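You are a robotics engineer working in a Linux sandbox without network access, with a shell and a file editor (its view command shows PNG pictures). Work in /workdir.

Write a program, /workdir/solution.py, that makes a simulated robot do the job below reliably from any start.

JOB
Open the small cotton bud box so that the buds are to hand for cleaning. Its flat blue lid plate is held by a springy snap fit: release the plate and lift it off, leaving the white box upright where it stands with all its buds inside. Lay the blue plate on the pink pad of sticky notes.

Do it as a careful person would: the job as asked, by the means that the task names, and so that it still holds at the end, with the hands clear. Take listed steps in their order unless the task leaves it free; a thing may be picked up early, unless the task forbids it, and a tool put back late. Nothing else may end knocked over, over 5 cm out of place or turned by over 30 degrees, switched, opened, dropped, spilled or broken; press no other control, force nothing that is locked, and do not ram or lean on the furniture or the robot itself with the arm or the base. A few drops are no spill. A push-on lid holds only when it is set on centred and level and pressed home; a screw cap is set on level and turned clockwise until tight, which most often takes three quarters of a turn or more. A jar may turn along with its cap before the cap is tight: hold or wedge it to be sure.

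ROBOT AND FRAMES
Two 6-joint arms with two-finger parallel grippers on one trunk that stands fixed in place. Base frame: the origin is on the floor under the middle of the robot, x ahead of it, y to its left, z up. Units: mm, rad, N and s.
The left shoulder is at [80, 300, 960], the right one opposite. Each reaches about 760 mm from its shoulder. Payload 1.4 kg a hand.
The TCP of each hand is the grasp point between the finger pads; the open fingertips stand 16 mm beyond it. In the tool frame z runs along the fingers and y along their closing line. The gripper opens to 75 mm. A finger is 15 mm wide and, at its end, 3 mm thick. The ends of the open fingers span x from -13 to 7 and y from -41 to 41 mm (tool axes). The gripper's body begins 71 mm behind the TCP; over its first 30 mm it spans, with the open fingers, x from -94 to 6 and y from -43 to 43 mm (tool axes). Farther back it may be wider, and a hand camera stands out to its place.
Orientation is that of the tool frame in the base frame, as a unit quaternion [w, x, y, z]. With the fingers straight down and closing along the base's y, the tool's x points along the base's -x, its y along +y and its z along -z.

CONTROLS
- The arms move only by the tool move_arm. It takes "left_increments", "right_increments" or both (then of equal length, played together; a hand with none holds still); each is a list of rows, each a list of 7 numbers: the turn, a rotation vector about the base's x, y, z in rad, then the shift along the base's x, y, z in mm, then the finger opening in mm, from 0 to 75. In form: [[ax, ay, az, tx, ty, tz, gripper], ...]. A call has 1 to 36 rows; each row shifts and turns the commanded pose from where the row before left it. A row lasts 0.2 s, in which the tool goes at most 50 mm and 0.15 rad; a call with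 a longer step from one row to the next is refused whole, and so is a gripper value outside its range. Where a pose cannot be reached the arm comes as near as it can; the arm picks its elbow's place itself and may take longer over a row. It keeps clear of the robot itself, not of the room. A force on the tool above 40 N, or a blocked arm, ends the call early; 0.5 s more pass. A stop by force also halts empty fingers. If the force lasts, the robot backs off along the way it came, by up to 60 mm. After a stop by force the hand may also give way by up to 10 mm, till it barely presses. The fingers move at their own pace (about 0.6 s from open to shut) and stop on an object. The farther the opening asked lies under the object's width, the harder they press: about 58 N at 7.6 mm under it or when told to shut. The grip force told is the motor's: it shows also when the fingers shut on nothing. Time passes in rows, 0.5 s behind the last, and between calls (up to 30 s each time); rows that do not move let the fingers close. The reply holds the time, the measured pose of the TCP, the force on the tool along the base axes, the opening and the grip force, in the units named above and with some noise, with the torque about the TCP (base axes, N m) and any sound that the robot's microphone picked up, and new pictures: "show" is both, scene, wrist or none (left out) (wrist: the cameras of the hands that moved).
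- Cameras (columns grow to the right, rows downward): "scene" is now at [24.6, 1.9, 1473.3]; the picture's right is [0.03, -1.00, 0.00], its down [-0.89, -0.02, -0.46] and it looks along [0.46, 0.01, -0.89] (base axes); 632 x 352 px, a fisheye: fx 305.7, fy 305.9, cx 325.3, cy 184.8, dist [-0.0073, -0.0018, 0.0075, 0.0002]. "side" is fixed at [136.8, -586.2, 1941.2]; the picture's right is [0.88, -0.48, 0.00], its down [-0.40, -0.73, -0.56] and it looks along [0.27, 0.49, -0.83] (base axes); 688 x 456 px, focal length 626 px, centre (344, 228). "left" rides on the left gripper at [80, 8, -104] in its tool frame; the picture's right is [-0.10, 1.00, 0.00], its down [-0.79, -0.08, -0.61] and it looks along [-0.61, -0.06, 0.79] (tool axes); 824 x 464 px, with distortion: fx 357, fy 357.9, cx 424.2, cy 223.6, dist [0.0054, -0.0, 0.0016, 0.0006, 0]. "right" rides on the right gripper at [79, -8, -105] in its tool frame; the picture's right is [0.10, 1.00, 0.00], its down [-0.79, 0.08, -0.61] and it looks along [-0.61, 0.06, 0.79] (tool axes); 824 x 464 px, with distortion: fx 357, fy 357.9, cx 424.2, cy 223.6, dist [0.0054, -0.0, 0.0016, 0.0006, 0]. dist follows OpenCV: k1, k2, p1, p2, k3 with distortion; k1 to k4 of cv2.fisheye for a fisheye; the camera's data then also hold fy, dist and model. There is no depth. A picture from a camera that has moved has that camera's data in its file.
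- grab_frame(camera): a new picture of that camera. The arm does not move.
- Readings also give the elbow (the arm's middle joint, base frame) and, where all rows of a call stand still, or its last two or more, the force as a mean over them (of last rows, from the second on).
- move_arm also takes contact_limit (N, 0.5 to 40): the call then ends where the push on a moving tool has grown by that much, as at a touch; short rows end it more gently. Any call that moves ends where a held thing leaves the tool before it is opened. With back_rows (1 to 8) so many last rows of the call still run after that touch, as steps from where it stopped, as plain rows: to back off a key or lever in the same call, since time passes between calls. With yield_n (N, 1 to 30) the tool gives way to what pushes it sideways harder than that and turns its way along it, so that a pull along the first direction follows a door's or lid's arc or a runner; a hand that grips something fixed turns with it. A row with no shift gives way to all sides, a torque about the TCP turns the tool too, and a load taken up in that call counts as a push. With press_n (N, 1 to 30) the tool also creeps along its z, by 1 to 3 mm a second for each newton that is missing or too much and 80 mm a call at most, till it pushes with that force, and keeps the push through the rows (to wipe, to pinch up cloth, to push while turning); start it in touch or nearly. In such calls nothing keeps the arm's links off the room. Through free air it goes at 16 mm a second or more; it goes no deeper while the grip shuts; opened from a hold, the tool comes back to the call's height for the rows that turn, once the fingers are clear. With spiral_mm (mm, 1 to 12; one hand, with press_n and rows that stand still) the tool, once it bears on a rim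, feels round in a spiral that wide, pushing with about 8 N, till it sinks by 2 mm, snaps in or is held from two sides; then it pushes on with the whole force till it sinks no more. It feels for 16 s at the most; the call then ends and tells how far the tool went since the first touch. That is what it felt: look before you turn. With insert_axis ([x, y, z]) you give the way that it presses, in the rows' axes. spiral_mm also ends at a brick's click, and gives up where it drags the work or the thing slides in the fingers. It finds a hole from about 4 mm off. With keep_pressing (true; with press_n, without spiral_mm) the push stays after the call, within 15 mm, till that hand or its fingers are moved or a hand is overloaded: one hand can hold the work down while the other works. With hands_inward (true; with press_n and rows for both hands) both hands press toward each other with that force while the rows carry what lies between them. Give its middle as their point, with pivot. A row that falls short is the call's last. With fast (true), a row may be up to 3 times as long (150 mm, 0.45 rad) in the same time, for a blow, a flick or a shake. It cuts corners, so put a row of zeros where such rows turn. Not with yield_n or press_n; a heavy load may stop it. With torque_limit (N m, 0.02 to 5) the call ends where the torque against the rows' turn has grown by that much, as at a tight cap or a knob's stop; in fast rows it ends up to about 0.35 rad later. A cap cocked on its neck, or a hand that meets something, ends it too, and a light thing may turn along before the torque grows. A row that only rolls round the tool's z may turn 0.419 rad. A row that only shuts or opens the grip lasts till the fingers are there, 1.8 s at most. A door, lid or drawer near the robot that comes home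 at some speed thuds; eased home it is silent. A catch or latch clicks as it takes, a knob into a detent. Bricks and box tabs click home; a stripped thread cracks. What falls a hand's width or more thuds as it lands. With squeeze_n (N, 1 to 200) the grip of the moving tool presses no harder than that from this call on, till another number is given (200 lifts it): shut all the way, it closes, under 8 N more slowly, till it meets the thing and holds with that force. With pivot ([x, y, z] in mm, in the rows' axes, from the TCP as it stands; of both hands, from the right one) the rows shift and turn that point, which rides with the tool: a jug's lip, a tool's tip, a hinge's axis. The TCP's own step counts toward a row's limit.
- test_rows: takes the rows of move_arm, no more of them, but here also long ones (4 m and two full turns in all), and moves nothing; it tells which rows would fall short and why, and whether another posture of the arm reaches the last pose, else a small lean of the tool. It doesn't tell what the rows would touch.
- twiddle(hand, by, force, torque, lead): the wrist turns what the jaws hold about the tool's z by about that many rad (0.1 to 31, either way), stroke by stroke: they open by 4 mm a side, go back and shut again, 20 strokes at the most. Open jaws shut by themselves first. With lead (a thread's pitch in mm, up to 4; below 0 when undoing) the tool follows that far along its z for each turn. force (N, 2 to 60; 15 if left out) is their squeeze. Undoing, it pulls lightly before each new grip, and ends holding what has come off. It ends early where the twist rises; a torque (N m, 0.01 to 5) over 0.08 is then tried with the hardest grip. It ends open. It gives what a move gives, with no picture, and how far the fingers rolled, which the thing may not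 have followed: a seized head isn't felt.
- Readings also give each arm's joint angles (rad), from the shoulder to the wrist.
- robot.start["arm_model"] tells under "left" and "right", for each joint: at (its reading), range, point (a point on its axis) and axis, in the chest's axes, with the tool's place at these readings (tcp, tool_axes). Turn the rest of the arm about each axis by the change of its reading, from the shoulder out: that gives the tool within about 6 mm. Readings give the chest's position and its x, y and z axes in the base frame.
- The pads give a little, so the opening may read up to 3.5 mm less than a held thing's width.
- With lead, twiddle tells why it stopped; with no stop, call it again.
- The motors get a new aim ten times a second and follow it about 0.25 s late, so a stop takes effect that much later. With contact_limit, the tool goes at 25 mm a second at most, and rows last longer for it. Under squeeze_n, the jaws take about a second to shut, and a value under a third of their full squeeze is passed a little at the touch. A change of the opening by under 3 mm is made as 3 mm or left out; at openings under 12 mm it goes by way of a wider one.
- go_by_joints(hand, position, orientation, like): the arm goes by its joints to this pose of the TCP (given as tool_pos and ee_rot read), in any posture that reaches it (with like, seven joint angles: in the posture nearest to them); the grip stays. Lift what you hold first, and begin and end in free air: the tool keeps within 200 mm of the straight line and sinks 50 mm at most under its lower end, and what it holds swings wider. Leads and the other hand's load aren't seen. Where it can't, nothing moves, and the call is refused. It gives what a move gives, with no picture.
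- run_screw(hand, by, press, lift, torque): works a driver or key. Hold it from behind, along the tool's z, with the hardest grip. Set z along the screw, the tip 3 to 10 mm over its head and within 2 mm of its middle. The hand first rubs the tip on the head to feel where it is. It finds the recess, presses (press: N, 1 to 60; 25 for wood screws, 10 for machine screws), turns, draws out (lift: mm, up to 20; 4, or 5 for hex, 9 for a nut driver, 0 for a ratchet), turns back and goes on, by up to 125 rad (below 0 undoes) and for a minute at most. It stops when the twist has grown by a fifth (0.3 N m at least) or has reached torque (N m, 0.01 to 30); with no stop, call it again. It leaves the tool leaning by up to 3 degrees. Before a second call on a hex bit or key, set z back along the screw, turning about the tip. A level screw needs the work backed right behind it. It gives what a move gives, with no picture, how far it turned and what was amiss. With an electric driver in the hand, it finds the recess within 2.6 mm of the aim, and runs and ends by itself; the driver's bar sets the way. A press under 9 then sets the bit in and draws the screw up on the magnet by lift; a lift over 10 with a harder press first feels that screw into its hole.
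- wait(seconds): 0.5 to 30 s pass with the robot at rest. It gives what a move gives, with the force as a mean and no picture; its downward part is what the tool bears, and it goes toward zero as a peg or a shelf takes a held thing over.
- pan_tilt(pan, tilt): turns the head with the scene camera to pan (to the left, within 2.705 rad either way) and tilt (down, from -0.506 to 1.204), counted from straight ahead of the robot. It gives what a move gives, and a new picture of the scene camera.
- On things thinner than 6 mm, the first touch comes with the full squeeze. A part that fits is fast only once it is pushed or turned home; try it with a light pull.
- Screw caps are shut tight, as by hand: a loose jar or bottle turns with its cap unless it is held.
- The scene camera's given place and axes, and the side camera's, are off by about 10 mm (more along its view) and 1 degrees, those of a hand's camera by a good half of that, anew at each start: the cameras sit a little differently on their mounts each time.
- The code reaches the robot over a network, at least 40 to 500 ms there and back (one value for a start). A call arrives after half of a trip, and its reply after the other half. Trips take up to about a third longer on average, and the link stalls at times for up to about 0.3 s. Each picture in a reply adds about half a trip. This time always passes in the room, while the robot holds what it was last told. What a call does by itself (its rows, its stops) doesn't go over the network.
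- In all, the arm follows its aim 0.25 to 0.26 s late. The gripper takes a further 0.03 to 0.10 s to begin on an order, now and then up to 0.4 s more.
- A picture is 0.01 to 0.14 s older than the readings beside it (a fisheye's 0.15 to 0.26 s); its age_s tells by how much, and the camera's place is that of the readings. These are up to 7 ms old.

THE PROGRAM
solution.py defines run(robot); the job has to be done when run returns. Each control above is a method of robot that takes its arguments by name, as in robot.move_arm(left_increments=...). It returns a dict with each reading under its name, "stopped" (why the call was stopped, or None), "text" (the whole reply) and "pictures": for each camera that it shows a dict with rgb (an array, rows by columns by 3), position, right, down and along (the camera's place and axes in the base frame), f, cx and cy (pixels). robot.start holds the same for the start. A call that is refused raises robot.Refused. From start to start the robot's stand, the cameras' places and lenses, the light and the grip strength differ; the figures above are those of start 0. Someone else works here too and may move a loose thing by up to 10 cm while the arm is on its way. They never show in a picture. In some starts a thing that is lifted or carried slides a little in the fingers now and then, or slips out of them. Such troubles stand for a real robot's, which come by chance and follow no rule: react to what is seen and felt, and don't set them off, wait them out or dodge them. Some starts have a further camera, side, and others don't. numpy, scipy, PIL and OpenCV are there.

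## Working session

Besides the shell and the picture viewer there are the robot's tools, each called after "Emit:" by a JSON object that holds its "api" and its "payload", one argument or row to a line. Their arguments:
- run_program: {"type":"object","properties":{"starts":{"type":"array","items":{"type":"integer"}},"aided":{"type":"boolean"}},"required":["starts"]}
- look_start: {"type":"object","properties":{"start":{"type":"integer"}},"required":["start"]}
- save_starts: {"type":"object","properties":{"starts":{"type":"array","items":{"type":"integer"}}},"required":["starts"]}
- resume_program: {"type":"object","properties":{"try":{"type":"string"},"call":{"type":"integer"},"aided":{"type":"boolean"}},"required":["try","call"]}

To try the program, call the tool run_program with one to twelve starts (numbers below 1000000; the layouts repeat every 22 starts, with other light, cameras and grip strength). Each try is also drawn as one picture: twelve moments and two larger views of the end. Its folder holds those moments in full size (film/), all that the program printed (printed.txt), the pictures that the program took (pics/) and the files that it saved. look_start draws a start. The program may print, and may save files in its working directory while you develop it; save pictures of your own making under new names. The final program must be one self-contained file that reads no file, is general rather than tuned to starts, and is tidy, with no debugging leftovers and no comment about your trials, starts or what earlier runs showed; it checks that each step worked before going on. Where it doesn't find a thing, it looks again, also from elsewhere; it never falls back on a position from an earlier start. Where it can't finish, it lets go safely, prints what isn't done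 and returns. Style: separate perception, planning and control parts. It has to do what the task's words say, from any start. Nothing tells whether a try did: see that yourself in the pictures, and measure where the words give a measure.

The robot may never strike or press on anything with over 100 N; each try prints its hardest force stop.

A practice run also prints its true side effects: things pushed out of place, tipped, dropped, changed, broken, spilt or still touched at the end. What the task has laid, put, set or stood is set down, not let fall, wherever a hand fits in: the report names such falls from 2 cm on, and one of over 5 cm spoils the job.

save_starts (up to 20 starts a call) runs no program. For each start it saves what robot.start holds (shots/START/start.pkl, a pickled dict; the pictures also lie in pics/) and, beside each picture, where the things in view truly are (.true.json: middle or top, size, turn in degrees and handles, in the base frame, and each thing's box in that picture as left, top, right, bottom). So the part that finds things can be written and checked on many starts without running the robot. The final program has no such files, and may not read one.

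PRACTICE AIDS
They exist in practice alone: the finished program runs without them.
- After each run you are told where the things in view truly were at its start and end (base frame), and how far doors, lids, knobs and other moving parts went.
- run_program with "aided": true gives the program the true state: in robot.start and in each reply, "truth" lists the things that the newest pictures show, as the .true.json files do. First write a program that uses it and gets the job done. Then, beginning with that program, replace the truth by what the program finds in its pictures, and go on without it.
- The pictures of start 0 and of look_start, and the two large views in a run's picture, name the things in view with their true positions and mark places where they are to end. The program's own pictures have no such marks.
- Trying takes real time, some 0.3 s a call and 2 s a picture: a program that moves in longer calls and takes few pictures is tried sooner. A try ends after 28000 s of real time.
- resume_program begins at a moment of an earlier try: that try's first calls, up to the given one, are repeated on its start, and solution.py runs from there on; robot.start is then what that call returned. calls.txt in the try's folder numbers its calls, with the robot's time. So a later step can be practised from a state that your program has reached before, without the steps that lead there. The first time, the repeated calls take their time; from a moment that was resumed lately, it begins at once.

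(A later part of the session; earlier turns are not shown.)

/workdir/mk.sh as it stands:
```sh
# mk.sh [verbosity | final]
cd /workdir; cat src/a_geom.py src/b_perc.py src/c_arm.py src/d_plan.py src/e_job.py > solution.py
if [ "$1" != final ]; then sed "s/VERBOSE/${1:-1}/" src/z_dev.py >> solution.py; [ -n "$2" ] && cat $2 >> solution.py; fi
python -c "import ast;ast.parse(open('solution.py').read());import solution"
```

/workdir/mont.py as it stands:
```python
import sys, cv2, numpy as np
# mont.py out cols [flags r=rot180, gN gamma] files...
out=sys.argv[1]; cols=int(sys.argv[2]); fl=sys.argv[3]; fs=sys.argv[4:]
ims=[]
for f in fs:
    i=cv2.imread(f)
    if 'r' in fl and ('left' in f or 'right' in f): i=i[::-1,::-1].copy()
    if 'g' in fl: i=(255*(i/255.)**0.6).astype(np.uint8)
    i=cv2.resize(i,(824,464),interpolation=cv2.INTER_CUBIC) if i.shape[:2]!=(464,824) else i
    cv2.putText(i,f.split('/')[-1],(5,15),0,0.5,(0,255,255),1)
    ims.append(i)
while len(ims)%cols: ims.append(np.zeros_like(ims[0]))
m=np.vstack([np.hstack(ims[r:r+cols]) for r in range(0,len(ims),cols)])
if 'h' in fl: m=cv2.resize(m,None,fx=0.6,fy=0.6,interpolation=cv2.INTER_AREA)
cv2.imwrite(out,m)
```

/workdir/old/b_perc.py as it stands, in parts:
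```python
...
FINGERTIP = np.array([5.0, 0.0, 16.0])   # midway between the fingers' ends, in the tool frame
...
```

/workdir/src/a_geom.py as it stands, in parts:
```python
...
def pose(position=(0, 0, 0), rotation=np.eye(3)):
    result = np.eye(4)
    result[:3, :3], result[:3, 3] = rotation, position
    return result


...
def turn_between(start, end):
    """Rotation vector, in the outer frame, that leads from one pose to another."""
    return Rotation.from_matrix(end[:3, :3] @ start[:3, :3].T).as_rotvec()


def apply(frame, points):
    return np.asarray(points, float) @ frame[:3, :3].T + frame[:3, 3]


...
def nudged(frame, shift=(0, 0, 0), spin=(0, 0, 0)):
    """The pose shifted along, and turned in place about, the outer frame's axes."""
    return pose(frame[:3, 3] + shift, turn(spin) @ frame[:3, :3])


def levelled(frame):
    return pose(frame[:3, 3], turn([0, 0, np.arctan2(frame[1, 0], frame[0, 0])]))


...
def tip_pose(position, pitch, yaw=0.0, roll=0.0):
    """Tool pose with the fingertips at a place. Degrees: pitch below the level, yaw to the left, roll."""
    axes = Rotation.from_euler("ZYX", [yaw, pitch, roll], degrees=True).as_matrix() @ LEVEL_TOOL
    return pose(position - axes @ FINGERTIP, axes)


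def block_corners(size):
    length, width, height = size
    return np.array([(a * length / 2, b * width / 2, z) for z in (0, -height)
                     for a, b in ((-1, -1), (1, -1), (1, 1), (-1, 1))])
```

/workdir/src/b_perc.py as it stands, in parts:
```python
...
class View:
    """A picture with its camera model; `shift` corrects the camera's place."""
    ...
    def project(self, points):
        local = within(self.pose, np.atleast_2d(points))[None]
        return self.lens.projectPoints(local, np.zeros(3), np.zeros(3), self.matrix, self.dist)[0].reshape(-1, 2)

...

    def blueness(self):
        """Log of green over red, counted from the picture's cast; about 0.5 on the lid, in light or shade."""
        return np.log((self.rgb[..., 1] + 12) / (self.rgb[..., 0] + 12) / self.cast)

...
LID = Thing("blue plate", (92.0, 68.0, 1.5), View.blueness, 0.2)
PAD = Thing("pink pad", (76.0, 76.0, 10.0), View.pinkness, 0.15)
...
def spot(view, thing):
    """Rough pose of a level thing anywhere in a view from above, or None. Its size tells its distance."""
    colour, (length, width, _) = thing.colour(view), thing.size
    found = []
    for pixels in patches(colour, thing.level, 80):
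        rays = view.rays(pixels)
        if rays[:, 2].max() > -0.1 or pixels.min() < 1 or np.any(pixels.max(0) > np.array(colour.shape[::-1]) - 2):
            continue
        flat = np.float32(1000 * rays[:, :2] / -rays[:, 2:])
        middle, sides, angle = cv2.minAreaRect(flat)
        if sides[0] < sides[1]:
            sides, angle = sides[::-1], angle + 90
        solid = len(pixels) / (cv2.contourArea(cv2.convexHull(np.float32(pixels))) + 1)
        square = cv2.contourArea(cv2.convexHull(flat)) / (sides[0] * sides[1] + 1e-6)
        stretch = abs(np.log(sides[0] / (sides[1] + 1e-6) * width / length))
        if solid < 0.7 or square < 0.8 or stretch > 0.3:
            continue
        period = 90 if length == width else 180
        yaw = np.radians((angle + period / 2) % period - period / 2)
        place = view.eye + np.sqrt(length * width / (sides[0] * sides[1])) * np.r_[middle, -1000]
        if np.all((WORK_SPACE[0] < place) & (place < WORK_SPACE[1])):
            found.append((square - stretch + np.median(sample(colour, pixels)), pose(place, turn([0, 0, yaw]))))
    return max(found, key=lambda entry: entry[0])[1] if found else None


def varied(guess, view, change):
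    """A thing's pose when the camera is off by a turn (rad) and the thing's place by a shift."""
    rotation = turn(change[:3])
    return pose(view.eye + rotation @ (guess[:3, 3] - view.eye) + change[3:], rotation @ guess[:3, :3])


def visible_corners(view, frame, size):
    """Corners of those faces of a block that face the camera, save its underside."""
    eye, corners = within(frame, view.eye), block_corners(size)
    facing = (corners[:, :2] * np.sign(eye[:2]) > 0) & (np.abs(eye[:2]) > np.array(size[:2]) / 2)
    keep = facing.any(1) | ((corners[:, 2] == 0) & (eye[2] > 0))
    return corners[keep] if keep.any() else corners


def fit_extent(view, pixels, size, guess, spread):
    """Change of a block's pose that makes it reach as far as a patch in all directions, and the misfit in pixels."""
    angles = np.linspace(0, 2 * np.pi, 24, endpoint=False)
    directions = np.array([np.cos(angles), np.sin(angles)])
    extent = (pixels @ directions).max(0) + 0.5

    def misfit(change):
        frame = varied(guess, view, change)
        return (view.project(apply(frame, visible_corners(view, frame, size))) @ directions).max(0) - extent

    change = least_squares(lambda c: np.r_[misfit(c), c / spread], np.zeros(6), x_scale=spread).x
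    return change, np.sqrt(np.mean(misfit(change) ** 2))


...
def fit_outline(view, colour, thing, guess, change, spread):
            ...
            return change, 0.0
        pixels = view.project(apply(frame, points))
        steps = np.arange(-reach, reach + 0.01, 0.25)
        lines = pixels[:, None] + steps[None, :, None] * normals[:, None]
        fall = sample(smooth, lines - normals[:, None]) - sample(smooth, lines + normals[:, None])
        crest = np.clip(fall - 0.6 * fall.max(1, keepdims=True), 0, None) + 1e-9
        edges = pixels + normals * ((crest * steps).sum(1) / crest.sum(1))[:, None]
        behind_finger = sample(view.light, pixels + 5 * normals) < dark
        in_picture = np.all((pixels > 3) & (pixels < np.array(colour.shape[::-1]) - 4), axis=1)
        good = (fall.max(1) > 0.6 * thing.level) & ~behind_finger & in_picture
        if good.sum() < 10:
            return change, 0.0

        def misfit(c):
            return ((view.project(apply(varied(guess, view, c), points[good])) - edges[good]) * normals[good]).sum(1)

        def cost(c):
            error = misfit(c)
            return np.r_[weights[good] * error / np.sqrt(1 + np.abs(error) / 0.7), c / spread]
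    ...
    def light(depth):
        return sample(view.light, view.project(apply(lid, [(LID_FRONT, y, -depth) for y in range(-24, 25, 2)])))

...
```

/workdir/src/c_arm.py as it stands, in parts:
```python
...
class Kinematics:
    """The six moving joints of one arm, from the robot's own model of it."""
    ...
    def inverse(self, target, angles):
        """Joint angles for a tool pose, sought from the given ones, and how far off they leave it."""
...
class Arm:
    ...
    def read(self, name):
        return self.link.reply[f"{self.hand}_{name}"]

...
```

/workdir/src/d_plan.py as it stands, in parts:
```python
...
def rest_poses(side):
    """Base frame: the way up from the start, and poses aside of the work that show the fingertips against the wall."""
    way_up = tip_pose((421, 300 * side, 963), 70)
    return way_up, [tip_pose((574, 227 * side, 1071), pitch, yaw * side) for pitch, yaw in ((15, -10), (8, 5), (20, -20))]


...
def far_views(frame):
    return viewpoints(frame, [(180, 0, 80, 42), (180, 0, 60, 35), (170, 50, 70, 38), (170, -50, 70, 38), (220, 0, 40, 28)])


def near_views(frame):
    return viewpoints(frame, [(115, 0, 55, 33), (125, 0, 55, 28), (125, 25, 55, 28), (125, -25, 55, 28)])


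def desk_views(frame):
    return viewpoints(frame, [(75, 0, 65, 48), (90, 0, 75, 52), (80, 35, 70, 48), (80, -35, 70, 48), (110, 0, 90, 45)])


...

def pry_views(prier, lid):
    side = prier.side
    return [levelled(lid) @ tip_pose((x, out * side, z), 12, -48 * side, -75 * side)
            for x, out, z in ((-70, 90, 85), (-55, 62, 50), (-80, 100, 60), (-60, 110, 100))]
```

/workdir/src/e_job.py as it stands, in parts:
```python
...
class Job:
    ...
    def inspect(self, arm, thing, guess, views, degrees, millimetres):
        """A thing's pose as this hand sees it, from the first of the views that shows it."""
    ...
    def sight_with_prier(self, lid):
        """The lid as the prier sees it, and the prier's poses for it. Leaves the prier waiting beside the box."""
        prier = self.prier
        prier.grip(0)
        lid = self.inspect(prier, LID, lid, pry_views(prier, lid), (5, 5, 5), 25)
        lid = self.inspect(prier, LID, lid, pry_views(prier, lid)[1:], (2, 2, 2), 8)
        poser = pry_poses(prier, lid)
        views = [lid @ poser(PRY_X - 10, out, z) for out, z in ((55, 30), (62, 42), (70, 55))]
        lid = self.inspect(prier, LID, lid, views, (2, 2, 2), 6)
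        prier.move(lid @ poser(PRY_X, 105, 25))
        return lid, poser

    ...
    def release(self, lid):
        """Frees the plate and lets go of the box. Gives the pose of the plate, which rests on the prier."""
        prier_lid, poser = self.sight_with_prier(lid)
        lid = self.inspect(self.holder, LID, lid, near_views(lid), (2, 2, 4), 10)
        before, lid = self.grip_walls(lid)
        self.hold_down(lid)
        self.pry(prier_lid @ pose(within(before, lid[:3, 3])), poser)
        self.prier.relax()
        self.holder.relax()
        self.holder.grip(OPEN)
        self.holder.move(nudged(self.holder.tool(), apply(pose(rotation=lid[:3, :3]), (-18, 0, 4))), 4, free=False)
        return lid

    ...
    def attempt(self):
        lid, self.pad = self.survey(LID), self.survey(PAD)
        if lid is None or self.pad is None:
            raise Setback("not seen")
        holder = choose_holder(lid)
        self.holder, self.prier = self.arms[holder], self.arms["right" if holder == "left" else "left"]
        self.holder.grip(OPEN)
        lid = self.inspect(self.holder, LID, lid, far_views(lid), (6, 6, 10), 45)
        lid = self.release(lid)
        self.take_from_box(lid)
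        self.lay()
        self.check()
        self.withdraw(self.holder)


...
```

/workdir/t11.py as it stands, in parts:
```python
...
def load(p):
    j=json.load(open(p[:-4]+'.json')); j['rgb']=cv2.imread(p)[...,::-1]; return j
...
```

Emit:
{"api": "run_program", "payload": {
  "starts": [0],
  "aided": true
}}

```text
start 0: the program ran to its end; ended at 26 s after 26 calls; force stops 0; side effects: none; picture: runs/026_start0/film.png
truly, at the start (base frame, mm): cotton bud box middle [680.0, 70.0, 921.0], turned 0.0 degrees; black USB plug middle [543.0, 243.0, 804.0], turned -59.0 degrees; black USB lead middle [568.0, 411.0, 802.0]; sticky notes middle [530.0, 70.0, 805.0], turned 0.0 degrees; second white USB plug middle [644.0, 489.0, 804.0], turned -23.0 degrees; white USB lead middle [524.0, 605.0, 809.0]; toner tub lid middle [680.0, 70.0, 907.0], turned 0.0 degrees; cotton bud box lid middle [680.0, 70.0, 932.0], turned 0.0 degrees; beige toner tub middle [680.0, 70.0, 853.0], turned 0.0 degrees; inspection lamp middle [600.0, 623.0, 955.0], turned 20.0 degrees; second black USB plug middle [786.0, 334.0, 804.0], turned -42.0 degrees; dark grey laptop middle [564.0, 280.0, 521.0], turned -90.0 degrees; black laptop lid middle [568.0, 242.0, 510.0], turned to -0.0 degrees (shut 0.0, open 135.0); black laptop middle [568.0, 242.0, 497.0], turned -91.0 degrees
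truly, at the end (base frame, mm): cotton bud box middle [680.0, 70.0, 921.0], turned 0.0 degrees; cotton bud box lid middle [680.0, 70.0, 932.0], turned 0.0 degrees; toner tub lid middle [680.0, 70.0, 907.0], turned 0.0 degrees; beige toner tub middle [680.0, 70.0, 853.0], turned 0.0 degrees; sticky notes middle [530.0, 70.0, 805.0], turned 0.0 degrees; black USB plug middle [543.0, 243.0, 804.0], turned -59.0 degrees; black USB lead middle [568.0, 411.0, 802.0]; pen pot middle [860.0, 250.0, 849.0], turned 0.0 degrees
truly, parts that move: black laptop lid turns from 0 (shut) to 135 (open) degrees: -0 at the start, -0 to -0 on the way, -0 at the end
the right hand's camera does not find the blue plate
```

```bash
cd /workdir; cat runs/026_start0/log.txt; ls runs/026_start0/pics; python mont.py m0.png 2 rgh runs/026_start0/pics/*right.png
```

```text
  shift [-5.7  1.2 -6.3]
  shift [-12.1  -4.6   5. ]
== raise_arms #6 t9 
  spot blue plate [658.9  81.2 974.4] [ 0.   0.  -0.6]
  spot pink pad [525.9  82.8 836.2] [0.  0.  0.6]
  grip left 75.0 -> 75.0 g0.1 #13 t14 tip [ 573.1  224.7 1063.4] tub [680, 70, 853] y0 t0 | box [680, 70, 921] y0 t0 | lid [680, 70, 932] y0 t0 | pad [530, 70, 805] y0 t0
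  locate blue plate #16 t17 [687.7  58.1 943.6] [-4.8 -1.   1. ] moved [ 29.  -22.8 -30.8]
  grip right 0 -> 0.0 g42.9 #17 t18 tip [ 573.4 -225.9 1061.9] tub [680, 70, 853] y0 t0 | box [680, 70, 921] y0 t0 | lid [680, 70, 932] y0 t0 | pad [530, 70, 805] y0 t0
  locate blue plate #20 t22 None
  locate blue plate #22 t23 None
  locate blue plate #24 t24 None
  locate blue plate #26 t26 None
  !! sight_with_prier: the right hand's camera does not find the blue plate
  !! release: the right hand's camera does not find the blue plate
000_left.json
000_left.png
000_right.json
000_right.png
000_scene.json
000_scene.png
000_side.json
000_side.png
003_left.json
003_left.png
007_right.json
007_right.png
008_scene.json
008_scene.png
010_scene.json
010_scene.png
011_scene.json
011_scene.png
013_scene.json
013_scene.png
015_side.json
015_side.png
017_left.json
017_left.png
019_side.json
019_side.png
022_right.json
022_right.png
024_right.json
024_right.png
026_right.json
026_right.png
028_right.json
028_right.png
```

View /workdir/m0.png

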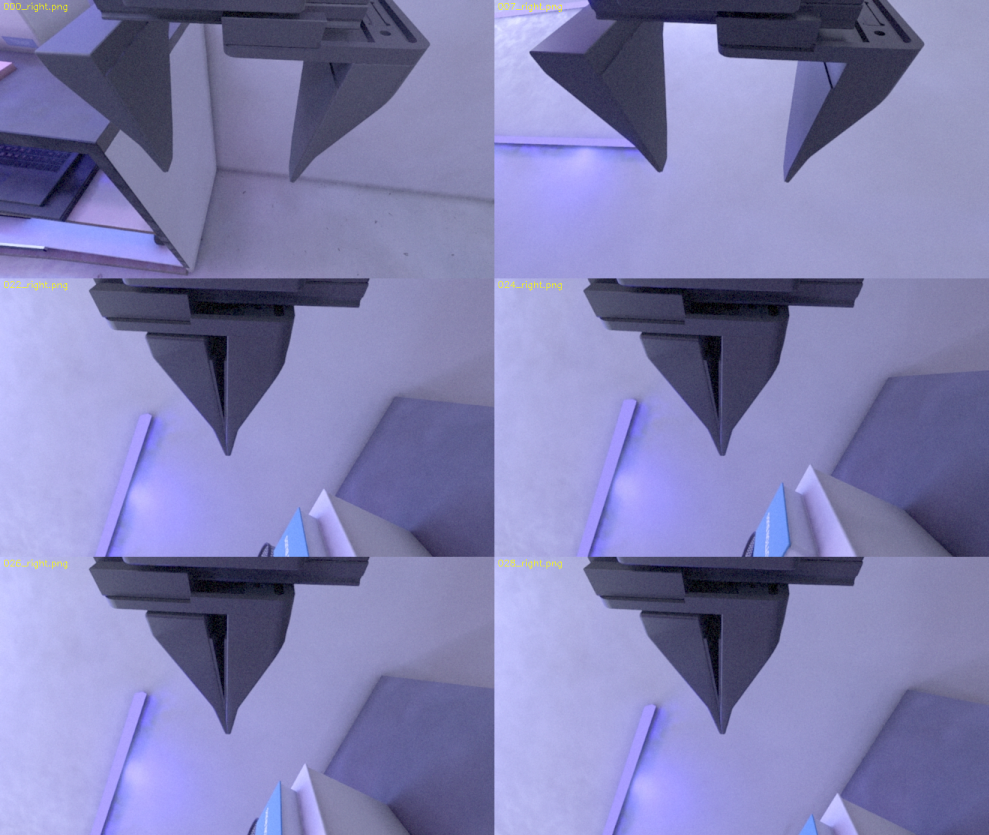

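```bash
cd /workdir; python - <<'E'
s=open('src/b_perc.py').read()
s=s.replace('''    extent = (pixels @ directions).max(0) + 0.5

    def misfit(change):
        frame = varied(guess, view, change)
        return (view.project(apply(frame, visible_corners(view, frame, size))) @ directions).max(0) - extent
''','''    extent = (pixels @ directions).max(0) + 0.5
    cut_off = ~view.shows(pixels[(pixels @ directions).argmax(0)])

    def misfit(change):
        frame = varied(guess, view, change)
        beyond = (view.project(apply(frame, visible_corners(view, frame, size))) @ directions).max(0) - extent
        return np.where(cut_off, np.minimum(beyond, 0), beyond)
''')
s=s.replace('''    def blueness(self):''','''    def shows(self, pixels):
        """Which of these pixels lie clear of the picture's border."""
        return np.all((pixels > 3) & (pixels < np.array(self.light.shape[::-1]) - 4), axis=-1)

    def blueness(self):''')
s=s.replace('''        in_picture = np.all((pixels > 3) & (pixels < np.array(colour.shape[::-1]) - 4), axis=1)
        good = (fall.max(1) > 0.6 * thing.level) & ~behind_finger & in_picture
''','''        good = (fall.max(1) > 0.6 * thing.level) & ~behind_finger & view.shows(pixels)
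''')
s=s.replace('''or pixels.min() < 1 or np.any(pixels.max(0) > np.array(colour.shape[::-1]) - 2):''','''or not view.shows(pixels).all():''')
open('src/b_perc.py','w').write(s)
E
cat > t12.py <<'E'
import pickle
for f in 'a_geom b_perc c_arm d_plan'.split(): exec(open(f'src/{f}.py').read())
np.set_printoptions(precision=1,suppress=True,linewidth=170)
S=pickle.load(open('shots/0/start.pkl','rb')); KK={h:Kinematics(S,h) for h in ('left','right')}
def cont(h,T):
    K=KK[h]; s=1 if h=='left' else -1
    P=rest_poses(s)[1][0]; q,e=K.inverse(P,np.array([0.0,0.9,1.0,-0.3,1.6,0]))
    sh,sp=T[:3,3]-P[:3,3],turn_between(P,T)
    for t in np.linspace(0.1,1,10): q,e=K.inverse(nudged(P,t*sh,t*sp),q)
    return e,q
def margin(h,T):
    for m in range(0,70,10):
        if cont(h,nudged(T,(m,0,0)))[0]>1: return m-10
    return 70
LAY=[(680,70,934),(730,20,934),(680,20,934)]
def cam(h,T):
    if h=='left': p,ax=(80,8,-104),[[-0.10,1,0],[-0.79,-0.08,-0.61],[-0.61,-0.06,0.79]]
    else: p,ax=(79,-8,-105),[[0.10,1,0],[-0.79,0.08,-0.61],[-0.61,0.06,0.79]]
    ax=np.array(ax)@T[:3,:3].T
    return View(dict(rgb=np.ones((464,824,3)),position=apply(T,p),right=ax[0],down=ax[1],along=ax[2],f=357,cx=424.2,cy=223.6))
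def rate(h,T,size,dz=0,dx=0):
    v=cam(h,T); px=v.project(block_corners(size)); tip=v.project(apply(T,FINGERTIP))[0]
    return f'rows {px[:,1].min():.0f}..{px[:,1].max():.0f} cols {px[:,0].min():.0f}..{px[:,0].max():.0f} tip {tip} elev {np.degrees(np.arcsin(v.eye[2]/np.linalg.norm(v.eye))):.0f} d {np.linalg.norm(v.eye):.0f} reach {[margin(h,pose(np.array(c)+(dx,0,dz))@T) for c in LAY]}'
if __name__=='__main__':
    I=np.eye(4)
    for T in far_views(I)+near_views(I): print('A',rate('left',T,LID.size))
    for T in desk_views(I): print('D',rate('left',T,PAD.size,-124,-150))
    for x,out,z,p,y,r in [(-70,90,85,12,48,75),(-55,62,50,12,48,75),(-70,60,85,12,52,75),(-70,40,70,12,52,75),(-60,30,70,12,54,75),(-50,35,50,10,54,75),(-40,30,45,8,54,75),(-30,30,40,4,54,76),(-12,55,30,4,54,76),(-20,35,35,4,50,72),(-20,35,45,4,46,68),(-40,35,45,4,46,68)]:
        print('B',(x,out,z,p,y,r),rate('right',tip_pose((x,-out,z),p,y,r),LID.size))
E
python t12.py
```

```text
A rows 111..153 cols 384..471 tip [422.7 189.1] elev 18 d 336 reach [70, 40, 70]
A rows 112..144 cols 383..472 tip [422.7 189.1] elev 12 d 328 reach [70, 70, 70]
A rows 110..148 cols 348..451 tip [422.7 189.1] elev 15 d 329 reach [70, 70, 70]
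A rows 107..143 cols 412..508 tip [422.7 189.1] elev 15 d 328 reach [70, -10, 40]
A rows 122..138 cols 389..469 tip [422.7 189.1] elev 5 d 363 reach [70, 70, 70]
A rows 86..129 cols 363..481 tip [422.7 189.1] elev 13 d 263 reach [70, 40, 70]
A rows 77..113 cols 364..479 tip [422.7 189.1] elev 10 d 270 reach [70, 70, 70]
A rows 80..114 cols 338..458 tip [422.7 189.1] elev 10 d 273 reach [70, 70, 70]
A rows 76..111 cols 393..507 tip [422.7 189.1] elev 10 d 272 reach [70, 40, 70]
D rows 65..151 cols 349..492 tip [422.7 189.1] elev 26 d 235 reach [70, 70, 70]
D rows 77..159 cols 358..487 tip [422.7 189.1] elev 29 d 255 reach [70, 70, 70]
D rows 67..154 cols 312..458 tip [422.7 189.1] elev 26 d 248 reach [70, 70, 70]
D rows 70..144 cols 398..536 tip [422.7 189.1] elev 26 d 247 reach [70, 70, 70]
D rows 53..128 cols 361..482 tip [422.7 189.1] elev 26 d 276 reach [70, 70, 70]
B (-70, 90, 85, 12, 48, 75) rows -72..118 cols 300..366 tip [425.9 185.6] elev 19 d 259 reach [70, 70, 70]
B (-55, 62, 50, 12, 48, 75) rows -29..163 cols 339..404 tip [425.9 185.6] elev 13 d 223 reach [70, 50, 70]
B (-70, 60, 85, 12, 52, 75) rows -17..164 cols 270..346 tip [425.9 185.6] elev 20 d 246 reach [70, 50, 70]
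B (-70, 40, 70, 12, 52, 75) rows 22..196 cols 279..353 tip [425.9 185.6] elev 17 d 233 reach [70, 50, 70]
B (-60, 30, 70, 12, 54, 75) rows 25..209 cols 261..344 tip [425.9 185.6] elev 18 d 220 reach [70, 30, 70]
B (-50, 35, 50, 10, 54, 75) rows 17..210 cols 305..375 tip [425.9 185.6] elev 12 d 207 reach [70, 30, 70]
B (-40, 30, 45, 8, 54, 75) rows 10..216 cols 307..378 tip [425.9 185.6] elev 10 d 194 reach [70, 20, 70]
B (-30, 30, 40, 4, 54, 76) rows -7..216 cols 317..381 tip [425.9 185.6] elev 7 d 183 reach [70, 20, 70]
B (-12, 55, 30, 4, 54, 76) rows -86..172 cols 357..432 tip [425.9 185.6] elev 4 d 181 reach [50, 10, 70]
B (-20, 35, 35, 4, 50, 72) rows -45..193 cols 334..416 tip [425.9 185.6] elev 4 d 174 reach [70, 20, 70]
B (-20, 35, 45, 4, 46, 68) rows -71..172 cols 315..406 tip [425.9 185.6] elev 6 d 173 reach [70, 30, 70]
B (-40, 35, 45, 4, 46, 68) rows -26..180 cols 315..394 tip [425.9 185.6] elev 6 d 190 reach [70, 50, 70]
```

```bash
cd /workdir; python - <<'E'
s=open('src/d_plan.py').read()
a=s.index('def pry_views')
s=s[:a]+'''def rolled_views(prier, lid, places):
    """Like viewpoints, for the rolled hand of the prier. A place is (along the box, out from its middle, up)."""
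    side = prier.side
    return [levelled(lid) @ tip_pose((x, out * side, z), 12, -52 * side, -75 * side) for x, out, z in places]


PRY_FAR_VIEWS = [(-115, 10, 90), (-140, -10, 80), (-125, 50, 110)]
PRY_NEAR_VIEWS = [(-65, 20, 55), (-80, 10, 70), (-75, 35, 45)]


'''
open('src/d_plan.py','w').write(s)
s=open('src/e_job.py').read()
s=s.replace("pry_views(prier, lid), (5, 5, 5), 25)","rolled_views(prier, lid, PRY_FAR_VIEWS), (6, 6, 10), 45)")
s=s.replace("pry_views(prier, lid)[1:], (2, 2, 2), 8)","rolled_views(prier, lid, PRY_NEAR_VIEWS), (5, 5, 3), 12)")
s=s.replace("((55, 30), (62, 42), (70, 55))","((50, 34), (45, 45), (35, 55))")
s=s.replace('''        prier_lid, poser = self.sight_with_prier(lid)
''','''        prier_lid, poser = self.sight_with_prier(lid)
        lid = self.inspect(self.holder, LID, levelled(prier_lid), far_views(prier_lid), (6, 6, 6), 25)
''')
s=s.replace('''        lid = self.inspect(self.holder, LID, lid, far_views(lid), (6, 6, 10), 45)
        lid = self.release(lid)''','''        lid = self.release(lid)''')
open('src/e_job.py','w').write(s)
E
sh mk.sh 3
```

```text
(no output)
```

Emit:
{"api": "run_program", "payload": {
  "starts": [0],
  "aided": true
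}}

```text
start 0: the program ran to its end; ended at 170 s after 200 calls; force stops 0; side effects: none; picture: runs/027_start0/film.png
truly, at the start (base frame, mm): cotton bud box middle [680.0, 70.0, 921.0], turned 0.0 degrees; black USB plug middle [543.0, 243.0, 804.0], turned -59.0 degrees; black USB lead middle [568.0, 411.0, 802.0]; sticky notes middle [530.0, 70.0, 805.0], turned 0.0 degrees; second white USB plug middle [644.0, 489.0, 804.0], turned -23.0 degrees; white USB lead middle [524.0, 605.0, 809.0]; toner tub lid middle [680.0, 70.0, 907.0], turned 0.0 degrees; cotton bud box lid middle [680.0, 70.0, 932.0], turned 0.0 degrees; beige toner tub middle [680.0, 70.0, 853.0], turned 0.0 degrees; inspection lamp middle [600.0, 623.0, 955.0], turned 20.0 degrees; second black USB plug middle [786.0, 334.0, 804.0], turned -42.0 degrees; dark grey laptop middle [564.0, 280.0, 521.0], turned -90.0 degrees; black laptop lid middle [568.0, 242.0, 510.0], turned to -0.0 degrees (shut 0.0, open 135.0); black laptop middle [568.0, 242.0, 497.0], turned -91.0 degrees
truly, at the end (base frame, mm): cotton bud box middle [682.0, 77.0, 921.0], turned 3.0 degrees; cotton bud middle [682.0, 100.0, 916.0], turned 3.0 degrees; cotton bud middle [681.0, 91.0, 916.0], turned 2.0 degrees; cotton bud middle [681.0, 82.0, 916.0], turned 2.0 degrees; cotton bud middle [683.0, 73.0, 916.0], turned 4.0 degrees; cotton bud middle [682.0, 64.0, 916.0], turned 3.0 degrees; toner tub lid middle [680.0, 71.0, 907.0], turned 0.0 degrees; black USB plug middle [543.0, 243.0, 804.0], turned -59.0 degrees; beige toner tub middle [680.0, 71.0, 853.0], turned 0.0 degrees; cotton bud box lid middle [536.0, 65.0, 812.0], turned -1.0 degrees; sticky notes middle [545.0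, 71.0, 805.0], turned -5.0 degrees; black USB lead middle [568.0, 411.0, 802.0]; second black USB plug middle [786.0, 334.0, 804.0], turned -42.0 degrees; pen pot middle [860.0, 250.0, 849.0], turned 0.0 degrees; second white USB plug middle [644.0, 489.0, 804.0], turned -23.0 degrees; inspection lamp middle [600.0, 623.0, 955.0], turned 20.0 degrees
truly, parts that move: black laptop lid turns from 0 (shut) to 135 (open) degrees: -0 at the start, -0 to -0 on the way, -0 at the end
```

```bash
cd /workdir; cat runs/027_start0/log.txt | sed 's/ | pad \[530, 70, 805\] y0 t0//; s/tub \[680, 70, 853\] y0 t0 | //'
```

```text
  shift [-5.8  1.4 -6.2]
  shift [-11.7  -4.6   5.3]
== raise_arms #6 t9 
  spot blue plate [657.8  80.5 975.8] [0.  0.  1.8]
  spot pink pad [525.9  82.8 836.2] [0.  0.  0.6]
  grip left 75.0 -> 75.0 g0.1 #13 t14 tip [ 573.4  225.2 1063.8] box [680, 70, 921] y0 t0 | lid [680, 70, 932] y0 t0
  grip right 0 -> 0.0 g42.8 #15 t16 tip [ 573.6 -225.8 1061.5] box [680, 70, 921] y0 t0 | lid [680, 70, 932] y0 t0
  locate blue plate #18 t20 [685.9  68.7 919.9] [0.3 2.6 0.9] moved [ 27.7 -12.6 -55.9]
  locate blue plate #20 t22 [689.   65.1 926.4] [0.4 2.6 0.3] moved [ 2.8 -3.6  6.7]
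  locate blue plate #22 t23 None
  locate blue plate #24 t24 None
  locate blue plate #26 t25 [688.5  66.8 930.6] [0.3 2.4 0.4] moved [-0.7  1.7  4.2]
== sight_with_prier #27 t27 
  locate blue plate #29 t29 [686.8  61.4 942.8] [-4.8 -1.2  1. ] moved [-1.7 -5.4 12.1]
  locate blue plate #31 t31 [685.6  64.  944.2] [-4.8 -1.3  0.8] moved [-1.2  2.4  1.7]
  edge #34 t35 moved [-5.9  4.4  4.9] roll -5.1 tip [-65.2  -4.   -0.7] [12.3 -0.   0.5]
  edge #37 t38 moved [ 0.3 -1.   1.4] roll -5.1 tip [-69.2   0.7   7.5] [11.6  0.2 -0.4]
  edge #40 t40 moved [-1.8  1.9 -0.8] roll -5.3 tip [-54.8  -1.4 -18.1] [9.1 0.1 0.4]
  edge #42 t41 moved [1.8 0.7 1.2] roll -5.4 tip [-57.8  -0.5 -20.7] [9.  0.1 0.1]
  edge #45 t44 moved [-1.4 -1.7 -1.8] roll -5.3 tip [-53.8  -0.4 -13.9] [ 8.5 -0.3 -0.1]
  edge #48 t46 moved [ 0.9 -1.4  2.5] roll -5.4 tip [-56.5   2.2 -21.3] [8.9 0.3 0.4]
  edge #51 t48 moved [-1.5  0.4 -1.5] roll -5.4 tip [-53.4  -0.5 -16.5] [ 8.6 -0.1 -0.3]
  edge #56 t53 moved [ 1.   2.6 -0.4] roll -5.5 tip [-43.1  -2.5 -23.1] [ 8.9 -0.1  0.1]
  grip left 58.0 -> 65.7 g14.5 #57 t55 tip [636.4  65.  925.5] box [681, 68, 921] y2 t0 | lid [681, 68, 932] y2 t0
  grip left 55.0 -> 65.1 g55.2 #59 t56 tip [636.5  65.  925.5] box [681, 68, 921] y2 t0 | lid [681, 68, 932] y2 t0
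== grip_walls #60 t56 box [681, 68, 921] y2 t0 | lid [681, 68, 932] y2 t0
== hold_down #62 t58 box [681, 68, 922] y1 t2 | lid [681, 68, 933] y1 t2
    B [ -2.  -44.3 -12.5] cmd [ -3.3 -42.8 -23.6] [ 4.1 54.  76.2] A [635.8  64.9 923.7] box [681, 68, 922] y1 t2 | lid [681, 68, 933] y1 t2
    B [ -2.7 -41.5 -16. ] cmd [ -3.3 -39.8 -23.6] [ 4.3 54.  76.4] A [635.8  64.9 923.7] box [681, 68, 922] y1 t2 | lid [681, 68, 933] y1 t2
    B [ -2.9 -39.7 -16.1] cmd [ -3.3 -37.8 -23.6] [ 4.4 53.9 76.2] A [635.8  64.9 923.7] box [681, 68, 922] y1 t2 | lid [681, 68, 933] y1 t2
    B [ -1.4 -39.7 -18.2] cmd [ -3.3 -35.8 -23.6] [ 4.4 53.7 76.3] A [635.8  65.  923.7] box [681, 68, 922] y1 t2 | lid [681, 68, 933] y1 t2
    B [ -1.  -39.2 -18.6] cmd [ -3.3 -33.8 -23.6] [ 4.4 53.4 76.2] A [635.8  65.  923.7] box [681, 68, 922] y1 t2 | lid [681, 68, 933] y1 t2
    B [  1.1 -38.6 -18.8] cmd [ -3.3 -31.8 -23.6] [ 4.3 53.1 76.2] A [635.8  65.  923.7] box [681, 68, 922] y2 t2 | lid [681, 68, 933] y2 t2
== touch_wall #78 t69 box [681, 68, 922] y2 t2 | lid [681, 68, 933] y2 t2
  grip right 5 -> 6.0 g0.0 #80 t70 tip [691.   31.5 918.6] box [681, 71, 922] y2 t2 | lid [681, 70, 933] y2 t2
  grip right 9 -> 9.9 g0.1 #82 t71 tip [691.7  31.7 918.3] box [681, 71, 922] y2 t2 | lid [681, 71, 933] y2 t2
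  grip right 13 -> 12.9 g0.0 #84 t73 tip [691.5  31.6 917.6] box [681, 71, 922] y2 t2 | lid [681, 71, 933] y2 t2
  grip right 17 -> 16.6 g0.0 #86 t74 tip [691.7  32.4 919.6] tub [680, 71, 853] y0 t0 | box [681, 73, 922] y3 t2 | lid [681, 73, 933] y3 t2
  grip right 21 -> 20.5 g0.2 #88 t75 tip [691.5  33.  921.8] tub [680, 71, 853] y0 t0 | box [681, 73, 922] y3 t2 | lid [681, 73, 933] y3 t2
  grip right 0 -> 0.0 g44.7 #91 t77 tip [689.5  27.6 921.8] tub [680, 71, 853] y0 t0 | box [681, 73, 922] y3 t2 | lid [681, 73, 933] y3 t2
    B [ -3.6 -43.6 -13. ] cmd [ -3.9 -46.4  -4.9] [ 4.  54.  75.9] A [635.7  68.1 923.9] tub [680, 71, 853] y0 t0 | box [681, 73, 922] y3 t2 | lid [681, 73, 933] y3 t2
    B [ -3.4 -43.9 -13.5] cmd [ -3.4 -46.5 -21.3] [ 4.4 54.  76.5] A [635.7  68.1 923.9] tub [680, 71, 853] y0 t0 | box [681, 73, 922] y3 t2 | lid [681, 73, 933] y3 t2
    B [ -3.2 -43.  -13.6] cmd [ -3.4 -43.5 -21.3] [ 4.4 54.  76.5] A [635.7  68.1 923.9] tub [680, 71, 853] y0 t0 | box [681, 73, 922] y3 t2 | lid [681, 73, 933] y3 t2
    B [ -3.8 -41.4 -14.7] cmd [ -3.4 -41.5 -21.3] [ 4.3 54.2 76.5] A [635.7  68.1 923.9] tub [680, 71, 853] y0 t0 | box [681, 73, 922] y3 t2 | lid [681, 73, 933] y3 t2
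    B [ -2.5 -40.8 -15.2] cmd [ -3.4 -39.5 -21.3] [ 4.4 54.2 76.4] A [635.8  68.1 923.9] tub [680, 71, 853] y0 t0 | box [681, 73, 922] y3 t2 | lid [681, 73, 933] y3 t2
    B [ -2.7 -39.  -14.7] cmd [ -3.4 -37.5 -21.3] [ 4.3 54.2 76.4] A [635.8  68.1 923.9] tub [680, 71, 853] y0 t0 | box [681, 73, 922] y3 t2 | lid [681, 73, 933] y3 t2
    B [ -2.6 -36.6 -14.7] cmd [ -3.4 -35.5 -21.3] [ 4.3 54.4 76.4] A [635.7  68.1 923.9] tub [680, 71, 853] y0 t0 | box [681, 73, 922] y3 t2 | lid [681, 73, 933] y3 t2
    B [ -2.9 -35.5 -14.4] cmd [ -3.4 -33.5 -21.3] [ 4.3 54.3 76.3] A [635.7  68.1 923.9] tub [680, 71, 853] y0 t0 | box [681, 73, 922] y3 t2 | lid [681, 73, 933] y3 t2
    B [ -1.7 -34.7 -13.6] cmd [ -3.4 -31.5 -21.3] [ 4.2 54.1 76.2] A [635.7  68.1 923.9] tub [680, 71, 853] y0 t0 | box [681, 73, 922] y3 t2 | lid [681, 73, 933] y3 t2
    B [ -0.5 -34.4 -15. ] cmd [ -3.4 -29.5 -21.3] [ 4.2 53.9 76.2] A [635.7  68.1 923.9] tub [680, 71, 853] y0 t0 | box [681, 73, 922] y3 t2 | lid [681, 73, 933] y3 t2
== touch_wall #112 t88 tub [680, 71, 853] y0 t0 | box [681, 73, 922] y3 t2 | lid [681, 73, 933] y3 t2
  grip right 5 -> 6.0 g0.1 #114 t89 tip [689.7  35.3 920.1] tub [680, 71, 853] y0 t0 | box [682, 75, 922] y3 t2 | lid [681, 74, 933] y3 t2
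  grip right 9 -> 10.0 g0.0 #116 t90 tip [690.6  35.1 920.1] tub [680, 71, 853] y0 t0 | box [682, 75, 922] y3 t2 | lid [681, 75, 933] y3 t2
  grip right 13 -> 12.9 g0.0 #118 t92 tip [690.8  35.1 918.8] tub [680, 71, 853] y0 t0 | box [682, 75, 922] y3 t2 | lid [681, 75, 933] y3 t2
    heard: pop
  grip right 17 -> 16.8 g0.1 #120 t93 tip [690.5  35.7 921. ] tub [680, 71, 853] y0 t0 | box [682, 77, 922] y3 t2 | lid [681, 77, 934] y2 t2
  grip right 21 -> 20.7 g0.1 #122 t94 tip [690.2  36.2 923.1] tub [680, 71, 853] y0 t0 | box [682, 77, 922] y3 t2 | lid [681, 77, 934] y2 t2
  grip right 25 -> 24.6 g0.2 #124 t95 tip [689.6  37.3 925.5] tub [680, 71, 853] y0 t0 | box [682, 76, 922] y3 t2 | lid [681, 76, 934] y2 t2
== pry #125 t95 tub [680, 71, 853] y0 t0 | box [682, 76, 922] y3 t2 | lid [681, 76, 934] y2 t2
  grip left 75.0 -> 75.0 g0.0 #129 t99 tip [636.2  70.9 926.1] tub [680, 71, 853] y0 t0 | box [682, 76, 921] y3 t0 | lid [682, 76, 933] y2 t0
== release #131 t101 tub [680, 71, 853] y0 t0 | box [682, 76, 921] y3 t0 | lid [682, 76, 933] y2 t0
  edge #135 t104 moved [4.6 1.2 0.1] roll -4.7 tip [-62.5  -1.7  23.7] [15.6 -0.2 -1.2]
  edge #138 t106 moved [0.4 0.7 1.7] roll -4.6 tip [-58.5   1.3  17.2] [16.4  0.1  0.2]
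  edge #141 t108 moved [-1.6 -1.  -1.2] roll -4.6 tip [-57.5   1.7  18.8] [16.2  0.2  0.1]
  edge #143 t109 moved [-0.1 -2.1  1.3] roll -4.7 tip [-58.2   2.4  19.4] [16.   0.1  0. ]
  edge #146 t111 moved [-0.4 -0.3 -1. ] roll -4.8 tip [-57.2   0.3  22.5] [16.  -0.   0.1]
  edge #149 t114 moved [ 0.5  4.3 -0.6] roll -4.4 tip [-29.7  -5.4   9.1] [15.6 -0.5 -0.5]
  edge #152 t116 moved [0.3 0.3 0.9] roll -4.5 tip [-31.    0.4   3.2] [16.4  0.   0.3]
  edge #155 t118 moved [ 0.3 -0.3 -1.5] roll -4.5 tip [-28.7  -0.9  10.8] [15.6 -0.2 -0.2]
  edge #157 t119 moved [-1.5 -0.7 -0. ] roll -4.5 tip [-28.7   0.4   6. ] [16.   0.1  0.1]
  edge #160 t122 moved [-0.5  0.8  0.5] roll -4.4 tip [-29.3   0.6  -7. ] [16.   0.1  0. ]
  grip left 58.0 -> 67.6 g9.6 #161 t124 tip [652.   72.8 941.3] tub [680, 71, 853] y0 t0 | box [682, 76, 921] y3 t0 | lid [682, 76, 933] y2 t0
  edge #166 t127 moved [ 1.2  0.6 -0.2] roll -4.1 tip [-30.2   0.2  -6.8] [16.   0.1  0.1]
  plug True 0.33 0.39 0.34 0.31 0.33 0.44 0.50 0.52 0.53
== withdraw #170 t136 
== take_from_box #171 t139 tub [680, 71, 853] y0 t0 | box [682, 77, 921] y3 t0 | lid [542, 77, 967] y2 t12
  locate pink pad #174 t141 [532.1  58.4 818.9] [-4.7 -0.8  1.5] moved [  5.9 -24.5 -17.2]
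  locate pink pad #176 t142 None
  locate pink pad #178 t143 None
  locate pink pad #180 t145 None
  locate pink pad #182 t146 None
  locate pink pad #184 t148 [530.6  57.  817.9] [-5.1 -0.4  1.4] moved [-1.6 -1.3 -1.1]
  grip left 58.0 -> 67.6 g9.0 #186 t152 tip [500.6  60.4 865.1] tub [680, 71, 853] y0 t0 | box [682, 77, 921] y3 t0 | lid [525, 67, 844] y0 t34
  grip left 75.0 -> 75.0 g0.1 #191 t160 tip [503.8  56.7 821.2] tub [680, 71, 853] y0 t0 | box [682, 77, 921] y3 t0 | lid [536, 64, 812] y1 t0 | pad [545, 71, 805] y-5 t0
== lay #193 t162 tub [680, 71, 853] y0 t0 | box [682, 77, 921] y3 t0 | lid [536, 65, 812] y-1 t0 | pad [545, 71, 805] y-5 t0
  locate blue plate #196 t163 [537.3  52.1 822.9] [-5.  -1.3  0.4] moved [ 6.6 -5.5 -0. ]
== check #196 t163 tub [680, 71, 853] y0 t0 | box [682, 77, 921] y3 t0 | lid [536, 65, 812] y-1 t0 | pad [545, 71, 805] y-5 t0
== withdraw #200 t170 
```

View /workdir/runs/027_start0/film.png

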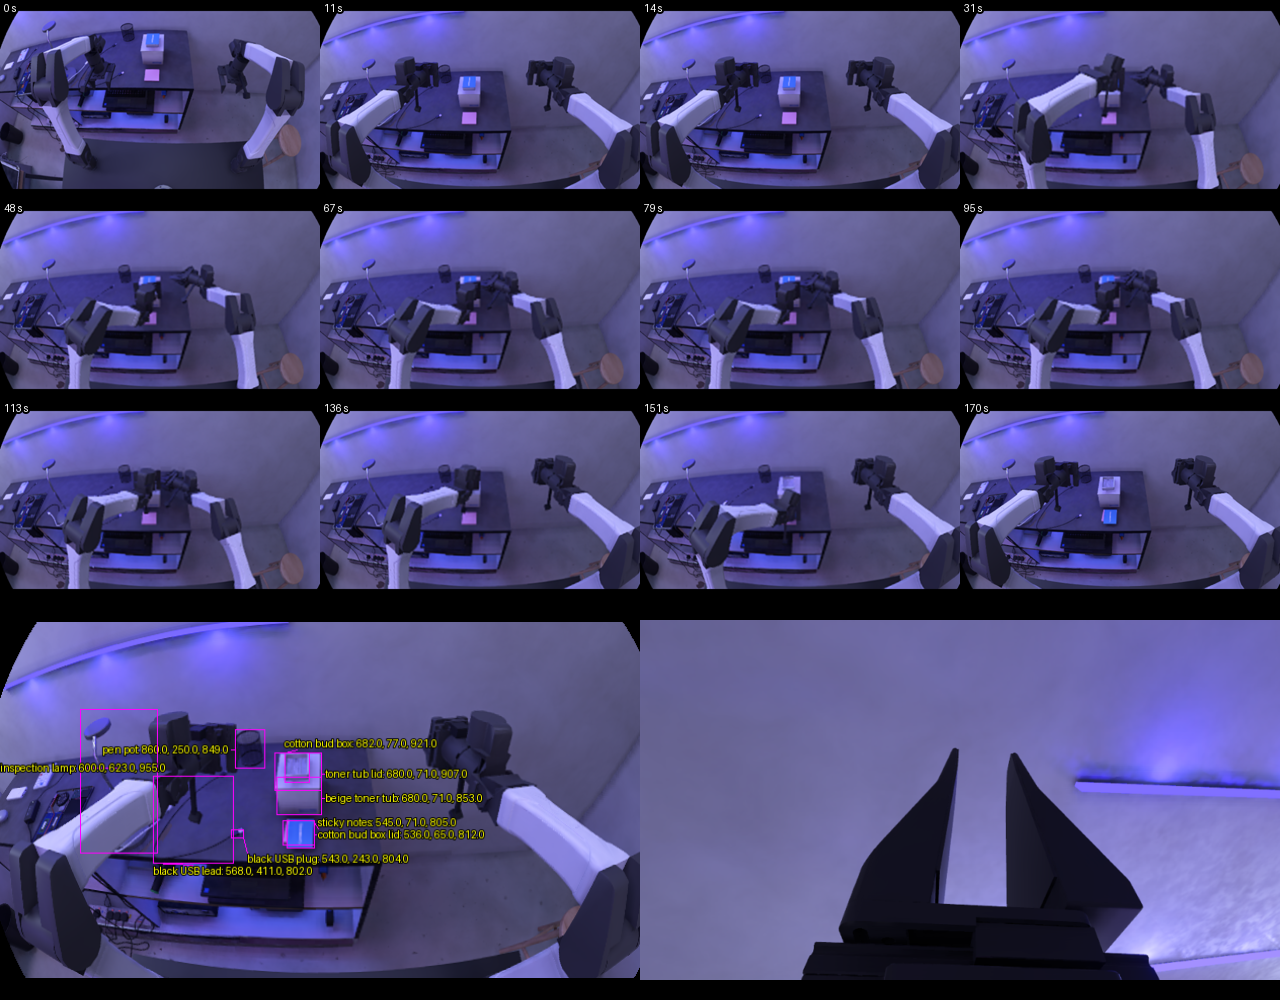

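```bash
cd /workdir; ls runs/027_start0/pics | grep -v json | grep -v side | tr '\n' ' '; P=runs/027_start0/pics; python mont.py m0.png 3 rgh $(ls $P/*right.png | tail -4) $(ls $P/*left.png | sed -n '11p;12p;21,32p')
```

```text
000_left.png 000_right.png 000_scene.png 003_left.png 007_right.png 008_scene.png 010_scene.png 011_scene.png 013_scene.png 020_right.png 022_right.png 024_right.png 026_right.png 029_right.png 032_left.png 035_left.png 038_left.png 042_left.png 045_left.png 047_left.png 051_left.png 054_left.png 058_left.png 063_left.png 151_left.png 154_left.png 158_left.png 160_left.png 163_left.png 167_left.png 170_left.png 173_left.png 176_left.png 179_left.png 185_left.png 186_left.png 195_left.png 197_left.png 199_left.png 202_left.png 204_left.png 206_left.png 220_left.png 
```

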